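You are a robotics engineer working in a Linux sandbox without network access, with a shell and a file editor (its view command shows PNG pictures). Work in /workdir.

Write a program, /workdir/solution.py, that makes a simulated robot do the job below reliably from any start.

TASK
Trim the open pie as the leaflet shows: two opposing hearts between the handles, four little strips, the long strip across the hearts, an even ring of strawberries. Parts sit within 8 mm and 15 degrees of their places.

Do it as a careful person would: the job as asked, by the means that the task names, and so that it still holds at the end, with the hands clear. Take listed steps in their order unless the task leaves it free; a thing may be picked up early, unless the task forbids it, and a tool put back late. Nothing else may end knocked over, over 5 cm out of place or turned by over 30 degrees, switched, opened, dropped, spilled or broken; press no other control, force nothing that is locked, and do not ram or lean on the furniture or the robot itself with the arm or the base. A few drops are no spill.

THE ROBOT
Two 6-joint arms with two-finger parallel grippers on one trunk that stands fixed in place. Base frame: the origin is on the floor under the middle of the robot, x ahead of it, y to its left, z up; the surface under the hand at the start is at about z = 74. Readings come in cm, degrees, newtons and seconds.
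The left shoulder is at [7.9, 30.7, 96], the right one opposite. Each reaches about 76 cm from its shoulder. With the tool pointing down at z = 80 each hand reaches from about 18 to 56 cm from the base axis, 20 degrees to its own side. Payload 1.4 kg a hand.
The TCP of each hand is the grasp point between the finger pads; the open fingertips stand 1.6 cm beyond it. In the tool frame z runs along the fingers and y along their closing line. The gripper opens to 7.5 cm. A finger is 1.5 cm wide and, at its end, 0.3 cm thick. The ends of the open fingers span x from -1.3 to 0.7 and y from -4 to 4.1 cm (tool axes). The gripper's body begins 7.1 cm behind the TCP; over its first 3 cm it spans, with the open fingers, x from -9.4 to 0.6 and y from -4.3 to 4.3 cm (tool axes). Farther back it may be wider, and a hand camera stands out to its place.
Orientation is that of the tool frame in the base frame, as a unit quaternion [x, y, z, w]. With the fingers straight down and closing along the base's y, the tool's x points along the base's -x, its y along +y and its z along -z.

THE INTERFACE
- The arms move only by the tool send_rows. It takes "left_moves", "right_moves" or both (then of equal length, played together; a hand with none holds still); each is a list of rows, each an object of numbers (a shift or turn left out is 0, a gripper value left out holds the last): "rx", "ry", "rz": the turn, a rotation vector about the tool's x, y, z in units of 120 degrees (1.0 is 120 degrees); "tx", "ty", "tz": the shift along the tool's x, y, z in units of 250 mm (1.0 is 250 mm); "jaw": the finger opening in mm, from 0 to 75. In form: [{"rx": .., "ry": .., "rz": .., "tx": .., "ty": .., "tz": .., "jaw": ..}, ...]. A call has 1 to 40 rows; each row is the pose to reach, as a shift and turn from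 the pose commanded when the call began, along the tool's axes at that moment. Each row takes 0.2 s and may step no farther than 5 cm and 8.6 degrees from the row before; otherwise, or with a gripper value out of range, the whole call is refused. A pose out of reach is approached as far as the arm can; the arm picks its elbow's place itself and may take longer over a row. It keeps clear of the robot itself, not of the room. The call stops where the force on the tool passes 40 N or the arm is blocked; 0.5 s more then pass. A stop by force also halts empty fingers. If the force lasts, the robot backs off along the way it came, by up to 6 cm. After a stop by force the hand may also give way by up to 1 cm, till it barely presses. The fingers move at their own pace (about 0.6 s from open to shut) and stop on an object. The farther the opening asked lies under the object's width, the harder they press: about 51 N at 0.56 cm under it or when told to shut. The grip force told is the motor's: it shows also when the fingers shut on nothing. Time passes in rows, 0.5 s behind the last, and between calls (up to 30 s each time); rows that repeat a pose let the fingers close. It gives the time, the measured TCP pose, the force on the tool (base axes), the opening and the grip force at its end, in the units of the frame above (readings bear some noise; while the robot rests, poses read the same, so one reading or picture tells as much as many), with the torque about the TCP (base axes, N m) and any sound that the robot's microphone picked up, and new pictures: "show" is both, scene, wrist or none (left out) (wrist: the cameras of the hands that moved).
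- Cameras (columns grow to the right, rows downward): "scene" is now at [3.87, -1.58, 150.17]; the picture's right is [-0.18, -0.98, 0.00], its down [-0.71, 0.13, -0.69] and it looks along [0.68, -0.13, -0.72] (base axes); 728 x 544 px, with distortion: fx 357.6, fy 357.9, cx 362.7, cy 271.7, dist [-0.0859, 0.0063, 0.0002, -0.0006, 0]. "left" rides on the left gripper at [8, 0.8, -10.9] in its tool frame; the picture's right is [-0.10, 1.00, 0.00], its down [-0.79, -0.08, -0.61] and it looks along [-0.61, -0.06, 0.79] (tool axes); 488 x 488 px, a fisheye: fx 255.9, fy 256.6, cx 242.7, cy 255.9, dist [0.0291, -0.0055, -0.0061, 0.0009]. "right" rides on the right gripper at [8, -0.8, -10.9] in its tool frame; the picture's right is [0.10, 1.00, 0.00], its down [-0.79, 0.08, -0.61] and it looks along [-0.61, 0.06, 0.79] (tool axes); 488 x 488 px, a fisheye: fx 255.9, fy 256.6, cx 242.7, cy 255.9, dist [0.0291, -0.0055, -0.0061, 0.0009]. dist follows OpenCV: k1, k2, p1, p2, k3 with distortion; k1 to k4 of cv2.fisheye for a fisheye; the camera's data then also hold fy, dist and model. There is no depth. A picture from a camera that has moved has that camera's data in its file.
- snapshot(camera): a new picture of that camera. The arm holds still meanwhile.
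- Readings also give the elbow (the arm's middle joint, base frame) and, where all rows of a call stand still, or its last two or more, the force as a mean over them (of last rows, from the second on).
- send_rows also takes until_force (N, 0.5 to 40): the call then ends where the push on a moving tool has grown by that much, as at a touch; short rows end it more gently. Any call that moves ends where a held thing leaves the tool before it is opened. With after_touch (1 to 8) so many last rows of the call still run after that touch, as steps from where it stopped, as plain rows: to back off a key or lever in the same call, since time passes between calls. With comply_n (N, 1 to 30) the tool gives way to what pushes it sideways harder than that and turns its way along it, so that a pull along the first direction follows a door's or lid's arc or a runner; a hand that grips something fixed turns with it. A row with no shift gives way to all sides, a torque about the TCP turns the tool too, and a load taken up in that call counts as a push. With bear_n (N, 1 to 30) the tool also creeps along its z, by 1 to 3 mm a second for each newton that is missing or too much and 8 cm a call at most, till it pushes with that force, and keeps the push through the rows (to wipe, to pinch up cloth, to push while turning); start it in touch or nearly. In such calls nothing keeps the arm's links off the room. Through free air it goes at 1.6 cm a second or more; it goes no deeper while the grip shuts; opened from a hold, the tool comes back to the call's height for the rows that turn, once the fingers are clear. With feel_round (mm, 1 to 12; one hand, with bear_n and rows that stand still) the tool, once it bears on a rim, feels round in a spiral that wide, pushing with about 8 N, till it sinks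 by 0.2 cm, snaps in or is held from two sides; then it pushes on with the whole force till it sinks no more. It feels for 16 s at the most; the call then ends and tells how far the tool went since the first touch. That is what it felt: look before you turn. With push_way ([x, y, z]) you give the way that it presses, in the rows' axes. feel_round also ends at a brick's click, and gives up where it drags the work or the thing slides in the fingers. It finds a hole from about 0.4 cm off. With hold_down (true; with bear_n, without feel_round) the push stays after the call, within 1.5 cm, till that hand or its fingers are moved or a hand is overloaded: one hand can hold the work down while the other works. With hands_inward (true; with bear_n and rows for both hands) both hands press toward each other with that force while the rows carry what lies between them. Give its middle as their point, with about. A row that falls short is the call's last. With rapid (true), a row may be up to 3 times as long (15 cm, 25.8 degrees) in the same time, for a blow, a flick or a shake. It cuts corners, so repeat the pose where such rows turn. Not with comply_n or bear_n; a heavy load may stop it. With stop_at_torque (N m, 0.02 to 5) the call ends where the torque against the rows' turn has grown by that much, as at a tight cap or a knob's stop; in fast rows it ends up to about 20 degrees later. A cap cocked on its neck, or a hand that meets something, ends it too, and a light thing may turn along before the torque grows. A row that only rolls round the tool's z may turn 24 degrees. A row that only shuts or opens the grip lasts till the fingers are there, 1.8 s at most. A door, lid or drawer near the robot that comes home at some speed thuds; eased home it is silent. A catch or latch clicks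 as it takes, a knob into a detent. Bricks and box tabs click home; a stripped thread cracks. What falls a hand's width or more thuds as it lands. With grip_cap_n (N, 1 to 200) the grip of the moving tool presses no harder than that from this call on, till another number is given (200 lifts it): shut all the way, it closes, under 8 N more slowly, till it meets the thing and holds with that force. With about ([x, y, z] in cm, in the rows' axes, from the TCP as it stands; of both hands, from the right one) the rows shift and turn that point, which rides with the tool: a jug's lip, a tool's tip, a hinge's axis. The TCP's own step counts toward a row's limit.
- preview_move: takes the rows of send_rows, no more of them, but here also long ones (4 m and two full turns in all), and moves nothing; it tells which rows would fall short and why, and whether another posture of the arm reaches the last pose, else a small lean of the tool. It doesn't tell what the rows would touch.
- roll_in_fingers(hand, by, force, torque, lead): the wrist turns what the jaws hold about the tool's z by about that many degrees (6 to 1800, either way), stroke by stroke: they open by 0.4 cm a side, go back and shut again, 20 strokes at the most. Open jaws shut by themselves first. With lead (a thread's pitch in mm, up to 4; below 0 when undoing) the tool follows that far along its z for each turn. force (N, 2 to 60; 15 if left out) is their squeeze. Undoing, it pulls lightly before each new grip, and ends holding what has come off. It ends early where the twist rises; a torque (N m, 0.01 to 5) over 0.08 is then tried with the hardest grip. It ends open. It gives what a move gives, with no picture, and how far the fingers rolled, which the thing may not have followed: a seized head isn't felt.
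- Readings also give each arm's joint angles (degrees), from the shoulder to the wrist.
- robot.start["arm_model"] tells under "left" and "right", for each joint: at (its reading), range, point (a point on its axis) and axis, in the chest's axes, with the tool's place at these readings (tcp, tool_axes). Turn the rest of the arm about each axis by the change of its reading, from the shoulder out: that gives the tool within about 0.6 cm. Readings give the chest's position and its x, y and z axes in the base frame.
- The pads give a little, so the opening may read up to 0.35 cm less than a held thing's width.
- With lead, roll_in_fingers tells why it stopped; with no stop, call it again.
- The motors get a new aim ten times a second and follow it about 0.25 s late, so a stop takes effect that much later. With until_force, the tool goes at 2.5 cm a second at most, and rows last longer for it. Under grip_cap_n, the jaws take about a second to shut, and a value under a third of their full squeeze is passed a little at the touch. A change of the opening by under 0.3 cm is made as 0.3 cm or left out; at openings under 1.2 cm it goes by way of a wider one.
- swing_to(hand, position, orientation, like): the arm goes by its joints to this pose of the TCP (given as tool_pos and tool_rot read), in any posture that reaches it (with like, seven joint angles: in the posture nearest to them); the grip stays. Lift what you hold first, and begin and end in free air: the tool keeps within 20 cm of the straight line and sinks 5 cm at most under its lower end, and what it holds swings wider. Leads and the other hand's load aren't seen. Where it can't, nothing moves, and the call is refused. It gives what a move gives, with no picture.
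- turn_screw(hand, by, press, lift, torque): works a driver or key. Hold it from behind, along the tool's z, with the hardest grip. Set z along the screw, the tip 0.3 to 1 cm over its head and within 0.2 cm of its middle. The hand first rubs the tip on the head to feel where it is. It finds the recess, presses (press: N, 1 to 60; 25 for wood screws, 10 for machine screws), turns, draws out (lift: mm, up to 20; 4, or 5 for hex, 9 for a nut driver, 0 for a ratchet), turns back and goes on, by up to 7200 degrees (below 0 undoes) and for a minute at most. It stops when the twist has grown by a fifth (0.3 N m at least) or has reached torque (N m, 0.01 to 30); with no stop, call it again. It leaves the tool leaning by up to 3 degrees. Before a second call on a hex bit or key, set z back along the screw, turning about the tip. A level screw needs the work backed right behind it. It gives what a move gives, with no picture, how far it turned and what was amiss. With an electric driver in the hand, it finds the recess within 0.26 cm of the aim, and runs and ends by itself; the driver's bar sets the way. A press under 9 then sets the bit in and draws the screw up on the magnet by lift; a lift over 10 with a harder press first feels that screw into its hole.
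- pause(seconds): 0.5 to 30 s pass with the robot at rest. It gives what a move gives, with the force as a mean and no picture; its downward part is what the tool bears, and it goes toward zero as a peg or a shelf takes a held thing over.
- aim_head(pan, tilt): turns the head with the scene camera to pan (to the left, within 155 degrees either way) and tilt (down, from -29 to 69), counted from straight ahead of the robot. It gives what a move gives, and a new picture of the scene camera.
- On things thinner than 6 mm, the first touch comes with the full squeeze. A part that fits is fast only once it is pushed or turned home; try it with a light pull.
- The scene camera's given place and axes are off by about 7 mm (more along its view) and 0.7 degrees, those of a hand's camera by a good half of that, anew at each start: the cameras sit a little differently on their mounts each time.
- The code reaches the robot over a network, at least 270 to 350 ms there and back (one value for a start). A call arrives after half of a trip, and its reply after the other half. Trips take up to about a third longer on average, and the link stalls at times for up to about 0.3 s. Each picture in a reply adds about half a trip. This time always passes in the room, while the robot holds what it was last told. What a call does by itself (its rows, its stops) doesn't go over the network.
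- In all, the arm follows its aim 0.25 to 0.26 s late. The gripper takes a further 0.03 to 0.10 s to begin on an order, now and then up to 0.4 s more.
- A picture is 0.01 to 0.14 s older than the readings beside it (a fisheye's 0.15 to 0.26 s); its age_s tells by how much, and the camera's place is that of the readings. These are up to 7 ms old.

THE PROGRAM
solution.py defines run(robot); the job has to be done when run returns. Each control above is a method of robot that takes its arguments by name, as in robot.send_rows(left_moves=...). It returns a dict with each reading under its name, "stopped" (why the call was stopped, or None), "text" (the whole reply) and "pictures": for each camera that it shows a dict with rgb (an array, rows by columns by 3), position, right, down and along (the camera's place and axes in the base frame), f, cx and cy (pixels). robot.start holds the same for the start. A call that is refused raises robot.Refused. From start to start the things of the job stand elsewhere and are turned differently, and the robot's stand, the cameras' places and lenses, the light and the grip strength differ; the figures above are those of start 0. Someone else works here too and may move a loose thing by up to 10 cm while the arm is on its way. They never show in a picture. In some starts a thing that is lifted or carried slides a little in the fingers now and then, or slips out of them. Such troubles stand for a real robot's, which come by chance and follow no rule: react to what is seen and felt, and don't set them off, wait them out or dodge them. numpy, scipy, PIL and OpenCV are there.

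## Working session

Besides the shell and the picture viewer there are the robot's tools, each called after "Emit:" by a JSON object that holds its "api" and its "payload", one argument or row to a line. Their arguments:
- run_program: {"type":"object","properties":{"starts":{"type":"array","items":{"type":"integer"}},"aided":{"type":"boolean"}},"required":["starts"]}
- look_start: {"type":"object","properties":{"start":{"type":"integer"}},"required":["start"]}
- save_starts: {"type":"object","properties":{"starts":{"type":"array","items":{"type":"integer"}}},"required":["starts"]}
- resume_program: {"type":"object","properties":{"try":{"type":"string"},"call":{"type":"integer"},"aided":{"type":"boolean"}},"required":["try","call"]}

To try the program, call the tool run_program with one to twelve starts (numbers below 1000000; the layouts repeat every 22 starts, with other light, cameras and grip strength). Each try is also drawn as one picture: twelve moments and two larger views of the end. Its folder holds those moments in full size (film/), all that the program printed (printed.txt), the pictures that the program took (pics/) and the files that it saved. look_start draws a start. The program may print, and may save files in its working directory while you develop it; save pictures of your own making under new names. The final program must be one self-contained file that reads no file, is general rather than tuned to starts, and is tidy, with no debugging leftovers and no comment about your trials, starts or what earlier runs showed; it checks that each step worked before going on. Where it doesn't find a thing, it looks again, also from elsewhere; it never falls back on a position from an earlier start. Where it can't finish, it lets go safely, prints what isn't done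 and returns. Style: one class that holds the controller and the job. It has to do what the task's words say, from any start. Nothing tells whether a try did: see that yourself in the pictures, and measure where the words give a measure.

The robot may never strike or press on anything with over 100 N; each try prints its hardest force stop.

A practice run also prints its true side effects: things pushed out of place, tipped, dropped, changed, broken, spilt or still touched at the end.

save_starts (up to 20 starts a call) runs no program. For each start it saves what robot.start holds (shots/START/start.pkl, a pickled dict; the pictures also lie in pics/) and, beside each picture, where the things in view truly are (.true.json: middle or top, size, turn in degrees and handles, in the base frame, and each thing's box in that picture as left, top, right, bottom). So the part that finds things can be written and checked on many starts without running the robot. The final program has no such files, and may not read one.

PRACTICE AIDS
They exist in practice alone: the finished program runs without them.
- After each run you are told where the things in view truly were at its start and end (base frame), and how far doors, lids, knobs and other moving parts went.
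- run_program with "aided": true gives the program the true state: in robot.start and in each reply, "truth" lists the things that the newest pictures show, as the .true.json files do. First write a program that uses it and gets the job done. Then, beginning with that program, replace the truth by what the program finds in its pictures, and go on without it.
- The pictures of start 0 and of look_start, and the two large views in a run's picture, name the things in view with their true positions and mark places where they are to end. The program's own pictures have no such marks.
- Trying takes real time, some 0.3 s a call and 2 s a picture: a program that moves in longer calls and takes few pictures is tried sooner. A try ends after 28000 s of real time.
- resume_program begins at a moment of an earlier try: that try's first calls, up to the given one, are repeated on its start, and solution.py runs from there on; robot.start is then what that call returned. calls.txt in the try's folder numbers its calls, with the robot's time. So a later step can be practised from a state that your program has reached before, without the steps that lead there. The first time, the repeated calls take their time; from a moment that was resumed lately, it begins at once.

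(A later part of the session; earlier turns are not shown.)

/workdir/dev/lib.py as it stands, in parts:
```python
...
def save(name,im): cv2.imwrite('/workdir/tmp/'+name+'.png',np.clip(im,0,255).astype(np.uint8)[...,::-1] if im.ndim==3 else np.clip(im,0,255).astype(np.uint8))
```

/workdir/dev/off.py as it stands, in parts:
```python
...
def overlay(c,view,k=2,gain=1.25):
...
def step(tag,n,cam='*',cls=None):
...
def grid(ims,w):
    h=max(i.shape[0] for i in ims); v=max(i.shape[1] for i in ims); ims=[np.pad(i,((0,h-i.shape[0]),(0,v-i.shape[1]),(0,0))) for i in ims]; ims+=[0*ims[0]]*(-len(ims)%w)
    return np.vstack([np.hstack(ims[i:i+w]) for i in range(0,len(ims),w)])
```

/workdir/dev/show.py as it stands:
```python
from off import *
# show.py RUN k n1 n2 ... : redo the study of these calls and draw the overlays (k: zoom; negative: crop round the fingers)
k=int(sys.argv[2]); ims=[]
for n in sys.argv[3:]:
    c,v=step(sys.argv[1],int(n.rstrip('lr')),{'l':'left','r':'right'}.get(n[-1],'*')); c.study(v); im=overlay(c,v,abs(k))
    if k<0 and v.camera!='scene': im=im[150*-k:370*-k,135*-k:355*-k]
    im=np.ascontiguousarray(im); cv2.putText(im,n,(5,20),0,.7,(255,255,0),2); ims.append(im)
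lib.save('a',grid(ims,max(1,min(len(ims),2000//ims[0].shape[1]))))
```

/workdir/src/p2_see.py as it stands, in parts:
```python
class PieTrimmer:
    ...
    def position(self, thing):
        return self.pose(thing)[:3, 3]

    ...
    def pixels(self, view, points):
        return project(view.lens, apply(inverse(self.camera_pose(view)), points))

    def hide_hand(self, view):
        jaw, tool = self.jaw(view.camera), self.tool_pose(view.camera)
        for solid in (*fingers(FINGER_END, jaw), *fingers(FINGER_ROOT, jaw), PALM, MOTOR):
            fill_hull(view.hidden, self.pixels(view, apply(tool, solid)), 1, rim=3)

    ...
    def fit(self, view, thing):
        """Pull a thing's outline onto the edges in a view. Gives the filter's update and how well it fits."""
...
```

```bash
cd /workdir; sed -n 80,150p runs/015_start3/log.txt | sed 's/array//g; s/  */ /g' | cut -c1-200; grep -h " jaw 0.0" runs/01[345]*/log.txt | awk '{print $5,$6}' | tr '\n' ';'
```

```text
 79 221.2 SLID [43.86 -5.97 74.04] 88.58946544331249 False 
 79 221.2 PICK heart0 left cost 0.9 at [56.22 26.3 75.2 ] to [43.93 -3.07 78.7 ] tilt 18/18 w 4.23 jaw 5.6 q [-2. 60. 49. 64. 13. 53.]
 81 231.4 look left pick 0.1s cam [-0.03 0.01 -0. 0.26 -0.1 -0.23] seen 9 
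 82 234.2 look left pick 0.1s cam [-0.03 0.08 -0.03 -0.06 0.02 -0.14] seen 6 
 83 236.5 settled [0.05 0.02 0.05]
 84 238.8 jaw 0.0 3.81 3.7
 85 241.5 look left pick 0.1s cam [ 0.04 -0.08 0.01 0.14 -0.08 0.09] seen 7 held True [-0.75 -0.01 1.32 -0.89 -7.19 -1.08]
 86 246.1 look left put 0.1s cam [-0.03 0.01 0.03 -0.11 -0.1 -0.04] seen 4 pie held True [ 0.02 -0. 0.05 -0.5 1.94 -0.61]
 87 248.9 look left put 0.1s cam [-0.03 0.07 0.01 -0.19 0.01 0.1 ] seen 4 pie held True [ 0.04 0.02 0.03 -0.16 1.52 -0.57]
 88 251.2 settled [-0.14 0.06 -0.06]
 89 252.9 jaw 5.63 5.6 0.0
 90 255.6 look left put 0.1s cam [ 0.02 0.09 0.12 0.03 0.05 -0.1 ] seen 4 pie
 90 255.6 PUT heart0 seen [43.25 -2.36 78.67] yaw -91 off [-0.68 0.71 -0.03] miss 1 1.16 1 true [42.7, -1.3, 78.7] yaw -90.0 tilt 0
 90 255.6 PICK heart0 right cost 0.1 at [43.25 -2.36 78.67] to [44.05 -3.19 78.7 ] tilt 6/6 w 4.23 jaw 5.6 q [ 36. 54. 52. 66. -5. -10.]
 94 273.5 look right pick 0.4s cam [-0.03 -0.02 0.06 -0.06 0.03 -0.01] seen 0 pie -heart0
Trouble: a heart is not where it was
 94 273.5 PICK heart1 left cost 2.3 at [59.32 34.05 75.2 ] to [44.05 -3.19 78.7 ] tilt 21/22 w 5.0 jaw 6.4 q [ 6. 63. 44. 58. 10. 30.]
 97 288.5 look left pick 0.2s cam [-0.04 -0.11 -0.07 0.39 -0.02 -0.13] seen 11 
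 98 291.4 look left pick 0.1s cam [ 0.02 0.07 0.04 -0.19 0.06 0.08] seen 9 
 99 293.7 settled [-0.11 -0.1 0.04]
100 296.4 jaw 0.0 4.26 5.0
101 298.0 jaw 6.4 6.35 0.0
Trouble: the fingers did not get a heart properly
102 300.7 look left pick 0.2s cam [-0.07 -0.07 -0.02 0.16 -0.07 -0.12] seen 11 
102 300.7 PICK heart1 left cost 3.3 at [59.47 34.05 75.21] to [44.04 -3.19 78.7 ] tilt 21/22 w 5.0 jaw 6.4 q [ 6. 64. 42. 60. 11. 34.]
103 303.3 look left pick 0.2s cam [ 0.04 0.01 0.01 -0.1 -0.01 0.11] seen 12 
104 306.2 look left pick 0.1s cam [-0.01 0.07 -0.01 -0.05 0.07 0.04] seen 11 
106 310.4 settled [-0.08 -0.06 0.04]
107 312.7 jaw 0.0 4.29 4.4
108 314.4 jaw 6.4 6.37 0.1
Trouble: the fingers did not get a heart properly
109 317.1 look left pick 0.4s cam [-0.28 0.02 -0.18 0.51 -0.03 -0.5 ] seen 12 
109 317.1 PICK heart1 left cost 4.3 at [59.55 34.57 75.2 ] to [44.01 -3.27 78.7 ] tilt 21/22 w 5.0 jaw 6.4 q [ 7. 64. 42. 58. 10. 29.]
110 319.9 look left pick 0.2s cam [ 0.01 0.02 -0.02 0.01 -0.05 0.06] seen 11 
111 322.8 look left pick 0.1s cam [-0.02 -0.01 0.02 -0.04 -0.04 0. ] seen 9 
112 325.1 settled [-0.13 0.04 0.07]
113 327.8 jaw 0.0 4.3 3.7
114 329.5 jaw 6.4 6.4 0.0
Trouble: the fingers did not get a heart properly
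115 332.1 look left pick 0.2s cam [ 0.04 0.03 -0.03 0.03 0.13 0.02] seen 11 
115 332.1 PICK heart1 left cost 5.2 at [59.33 34.77 75.2 ] to [44.02 -3.28 78.7 ] tilt 30/30 w 4.23 jaw 5.6 q [12. 70. 31. 74. 27. 73.]
116 338.1 look left pick 0.1s cam [ 0.02 -0. -0.06 0.08 0.14 0.34] seen 8 +heart0
117 340.9 look left pick 0.1s cam [ 0.04 0.03 -0.04 0.07 0.04 0.15] seen 6 
121 348.9 settled [ 0.21 -0.12 0.22]
122 351.2 jaw 0.0 3.79 9.5
123 353.9 look left pick 0.1s cam [-0.04 -0.04 0.03 -0.06 -0.06 -0.11] seen 7 held True [-0.58 -0.02 1.56 -1.69 -5.06 -2.82]
124 359.1 look left put 0.1s cam [ 0.04 0.06 0.11 -0.35 -0.19 0.13] seen 9 pie held False [0. 0. 0. 0. 0. 0.]
125 361.8 look left put 0.1s cam [-0.02 0.07 0.02 -0.19 -0.08 -0.04] seen 8 pie held True [ 0.02 0.03 0.04 0.41 -0.83 0.07]
126 364.0 settled [0.03 0.02 0.01]
127 365.7 jaw 5.63 5.58 0.1
128 368.4 look left put 0.1s cam [-0.01 -0.06 0. 0.13 0.1 0.05] seen 9 pie
128 368.4 PUT heart1 UNSEEN [44.05 -3.28 78.7 ] yaw -91 off [0.03 0.01 0. ] miss 1 0.04 0 true [42.7, -1.3, 78.7] yaw -90.0 tilt 0
128 368.4 PICK heart0 right cost 2.6 at [43.19 -2.38 78.77] to [43.88 -9.1 78.7 ] tilt 2/2 w 4.23 jaw 5.6 q [ 44. 52. 57. 70. -2. -88.]
132 387.9 look right pick 0.2s cam [-0.02 0.04 0.22 0.11 0.19 -0.13] seen 5 pie
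133 390.7 look right pick 0.1s cam [-0.02 0.01 0.07 -0.13 0.17 -0.04] seen 5 pie
134 393.0 settled [-0.13 0.02 -0.08]
135 395.9 jaw 0.0 3.81 20.6
136 398.6 look right pick 0.2s cam [-0.03 -0.01 0.04 0.05 -0.02 -0.04] seen 5 pie -heart1 held False [0. 0. 0. 0. 0. 0.]
138 409.0 look right put 0.3s cam [-0.03 0.11 0.06 -0.57 -0.12 0.13] seen 4 pie held False [0. 0. 0. 0. 0. 0.]
139 411.9 look right put 0.1s cam [-0. 0.04 -0.01 -0.11 -0.04 0.03] seen 4 pie held False [0. 0. 0. 0. 0. 0.]
140 414.2 settled [0.05 0. 0.04]
141 415.8 jaw 5.63 5.62 0.0
142 418.5 look right put 0.5s cam [ 0.01 -0.02 0.03 0.1 -0.04 0.08] seen 3 pie -heart0
142 418.5 PUT heart0 LOST [43.93 -9.1 78.7 ] yaw 89 off [0.05 0. 0. ] miss 0 0.09 0 true [43.6, -8.0, 79.5] yaw 91.0 tilt 0
142 418.5 SEARCH heart
143 423.9 look right 0.5s cam [ 0.13 -0.01 -0.04 0.06 0.15 -0. ] seen 7 pie
144 426.8 look right 0.5s cam [-0. -0. 0.02 0.01 0.03 -0.1 ] seen 5 pie
147 436.9 look scene 0.1s cam [-0.05 0.23 0.05 0.08 0.04 -0.1 ] seen 16 pie +heart0
148 438.9 look scene 0.1s cam [-0.01 0.13 -0.03 0.02 0.02 -0.06] seen 16 pie
149 441.0 look scene 0.1s cam [ 0.06 0.04 0.04 0.04 0.04 -0.04] seen 16 pie
150 445.4 look right 0.1s cam [-0.12 0.02 -0.16 0.07 -0.3 0.19] seen 7 
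2.65 2.5;0.0 0.1;0.0 39.0;0.0 9.6;0.0 0.1;0.0 9.8;0.0 9.7;0.0 9.9;0.0 9.2;2.52 6.0;0.1 0.0;0.0 24.9;0.0 12.2;0.0 9.2;0.0 9.7;0.0 0.2;0.0 0.0;0.0 9.6;0.0 9.6;0.0 9.5;0.0 0.0;0.0 10.0;0.0 9.2;0.0 9.8;0.0 10.0;0.0 9.7;0.0 9.5;0.0 9.9;0.0 9.7;0.0 9.7;0.0 9.8;0.0 9.3;0.1 0.0;0.0 0.0;0.0 11.6;0.0 10.0;0.0 9.8;0.0 9.6;0.0 10.1;0.0 29.0;3.81 4.1;3.64 3.8;3.81 3.6;3.84 3.9;3.88 3.4;3.88 5.1;0.06 0.0;0.06 0.1;0.0 17.0;0.0 16.6;3.81 3.7;4.26 5.0;4.29 4.4;4.3 3.7;3.79 9.5;3.81 20.6;
```

```bash
cd /workdir/dev; python show.py 3 -3 82 85 87 90 94 99 102 123 2>&1 | tail -3; python show.py 3 -3 82 85 87 90 94 102 2>&1 | tail -3
```

```text
    d=rundir(tag); f=glob.glob('%s/s%03d_%s.pkl'%(d,n,cam))[0]; cam=f.split('_')[-1][:-4]; c=restore(f,cls); p=c.reading['pictures'][cam]
                     ~~~~~~~~~~~~~~~~~~~~~~~~~~~~~~~~~~~~~~^^^
IndexError: list index out of range
```

View /workdir/tmp/a.png

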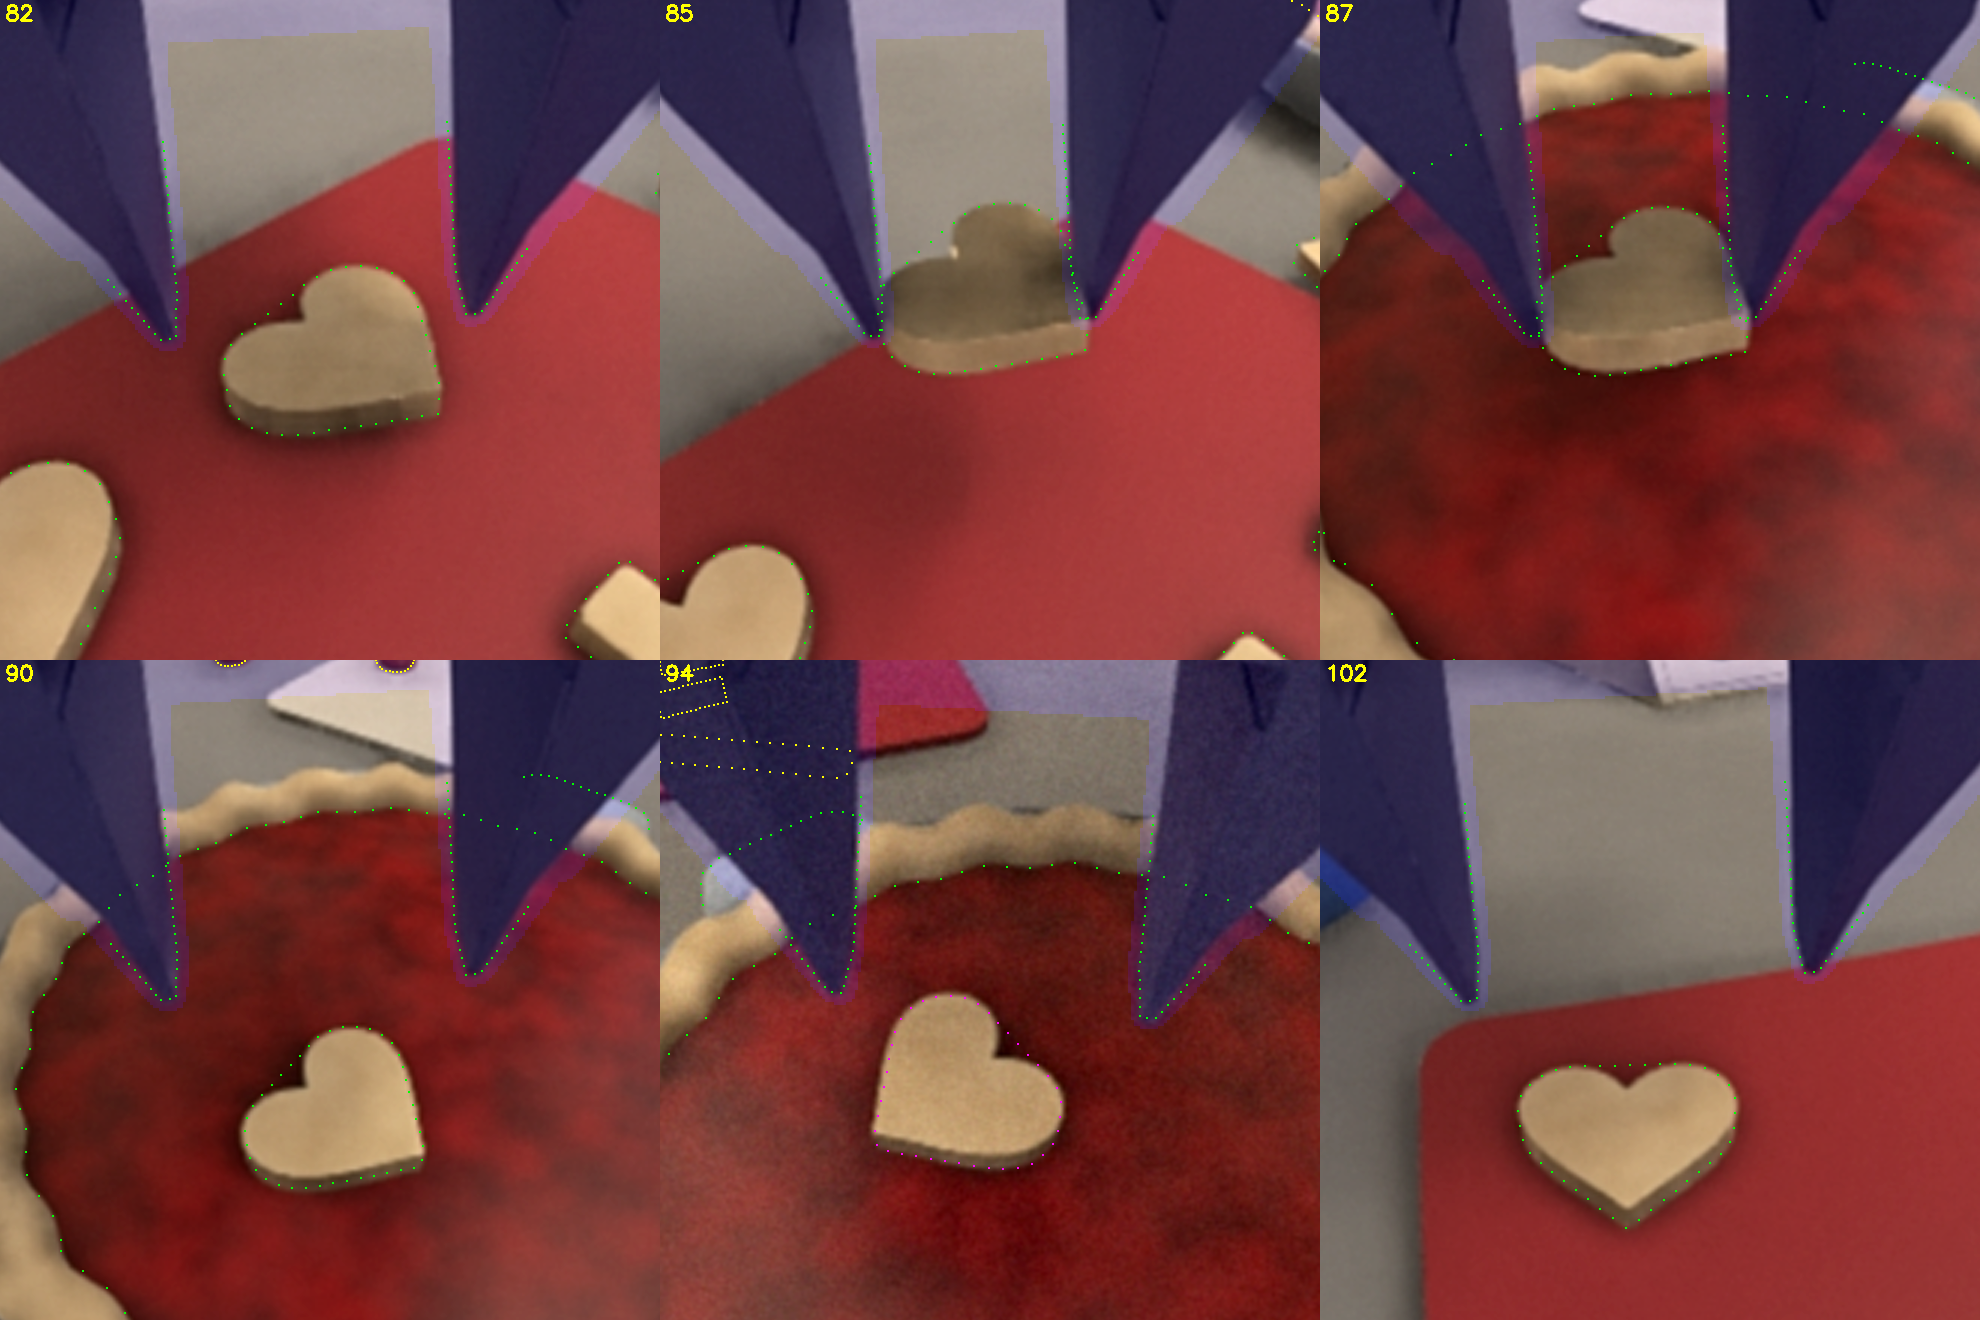

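```bash
cd /workdir/dev; cat > c1.py <<'E'
from off import *
ims=[]
for tag,n in (('3',85),('3',123),('3',136)):
    c,v=step(tag,n); 
    im=overlay(c,v,6)[ (488-330)*6+120:(488-330)*6+120+660, 190*6:190*6+660]
    ims.append(im)
lib.save('a',grid(ims,3))
E
python c1.py; cat /workdir/runs/015_start3/printed.txt | tail -5; ls /workdir/runs/015_start3 | grep -v pkl
```

```text
Trouble: the fingers did not get a heart properly
Trouble: the fingers did not get a heart properly
Trouble: the fingers did not get a heart properly
Not done: heart, heart, little strip, little strip, little strip, little strip, long strip, berry, berry, berr
real 777 s, cpu 36 s
calls.txt
film
film.png
log.txt
pics
printed.txt
solution.py
```

View /workdir/tmp/a.png

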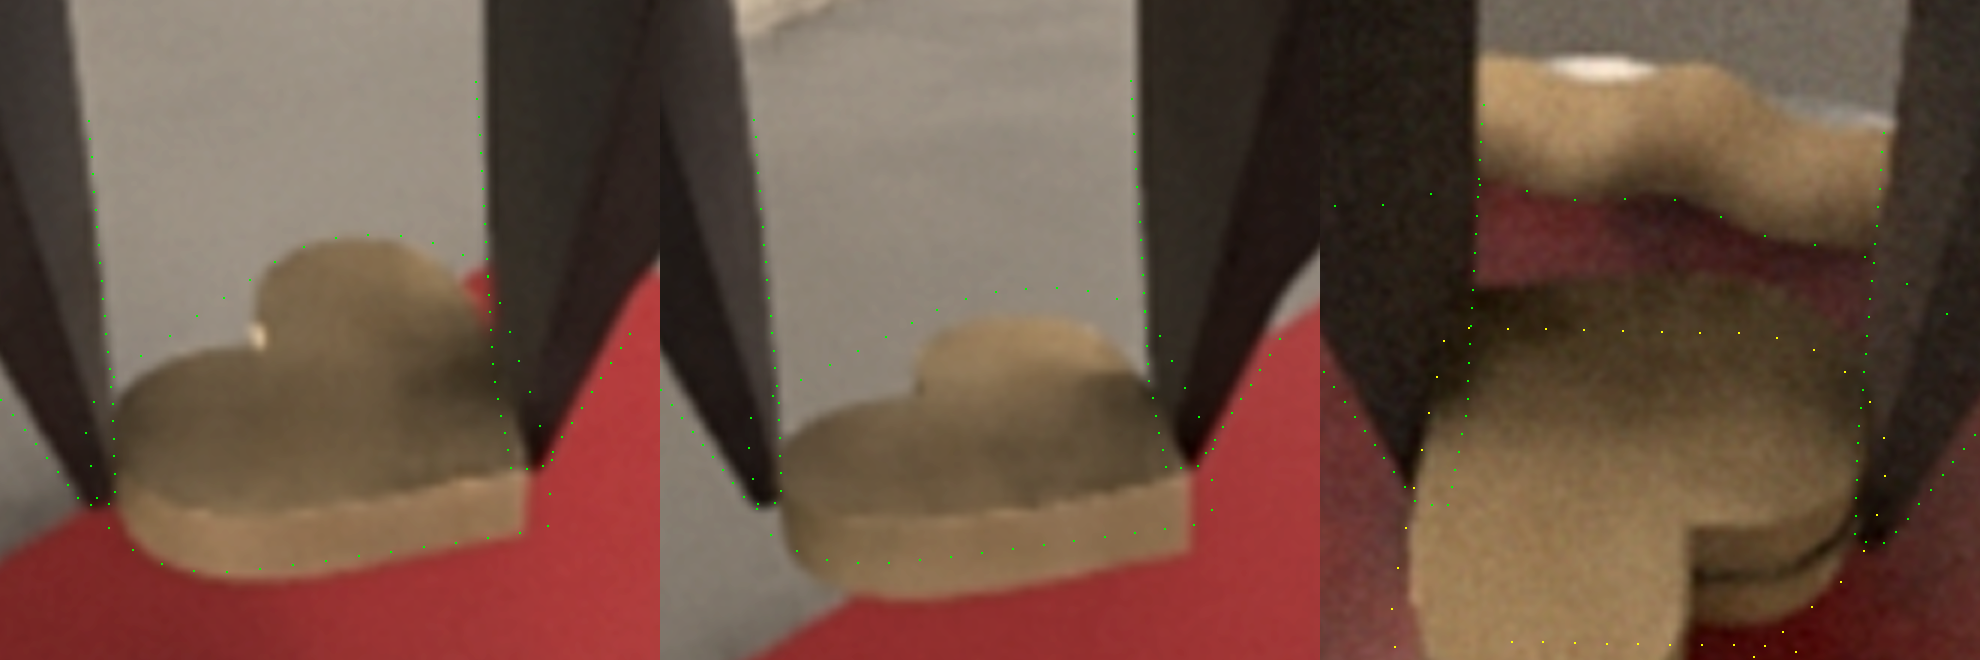

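```bash
cd /workdir/dev; cat > c2.py <<'E'
from off import *
ims=[]
for tag,n in (('3',94),('3',90)):
    c,v=step(tag,n); c.hide_hand(v)
    h=c.parts[0]; f=c.fit(v,h); print(n,f.shown,f.misfit,f.surprise,c.tint)
    cr=lambda a: cv2.resize(a[::-1,::-1][200:370,150:320].astype(np.float32),None,fx=3,fy=3,interpolation=0)
    ims+= [cr(v.image)*1.3]+[np.dstack([cr(v.fields[k])*255]*3) for k in ('cream','red')]
    p=c.pixels(v,c.position(h)[None])[0].astype(int); print([v.image[p[1],p[0]+d].round() for d in range(0,50,4)])
lib.save('a',grid(ims,3))
E
python c2.py
```

```text
94 1.0 0.45895280657229803 0.5762956214199594 {'scene': array([1.08, 1.01, 0.91], dtype=float32), 'left': array([1.08, 1.  , 0.92], dtype=float32), 'right': array([1.1, 1. , 0.9], dtype=float32)}
[array([140., 125.,  99.], dtype=float32), array([138., 123.,  96.], dtype=float32), array([140., 124.,  97.], dtype=float32), array([142., 126., 100.], dtype=float32), array([142., 126., 100.], dtype=float32), array([143., 127., 100.], dtype=float32), array([127., 108.,  88.], dtype=float32), array([60., 20., 18.], dtype=float32), array([64., 24., 25.], dtype=float32), array([67., 28., 27.], dtype=float32), array([79., 32., 32.], dtype=float32), array([85., 31., 31.], dtype=float32), array([90., 35., 35.], dtype=float32)]
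90 1.0 0.298806884522895 8.559704509951832 {'scene': array([1.08, 1.01, 0.91], dtype=float32), 'left': array([1.08, 1.  , 0.92], dtype=float32), 'right': array([1.1, 1. , 0.9], dtype=float32)}
[array([134., 118.,  93.], dtype=float32), array([135., 119.,  94.], dtype=float32), array([136., 121.,  97.], dtype=float32), array([136., 122.,  99.], dtype=float32), array([113., 101.,  83.], dtype=float32), array([95., 80., 65.], dtype=float32), array([70., 49., 37.], dtype=float32), array([45., 14.,  8.], dtype=float32), array([47., 11.,  8.], dtype=float32), array([51., 12.,  8.], dtype=float32), array([60., 14., 11.], dtype=float32), array([62., 15., 12.], dtype=float32), array([62., 16., 13.], dtype=float32)]
```

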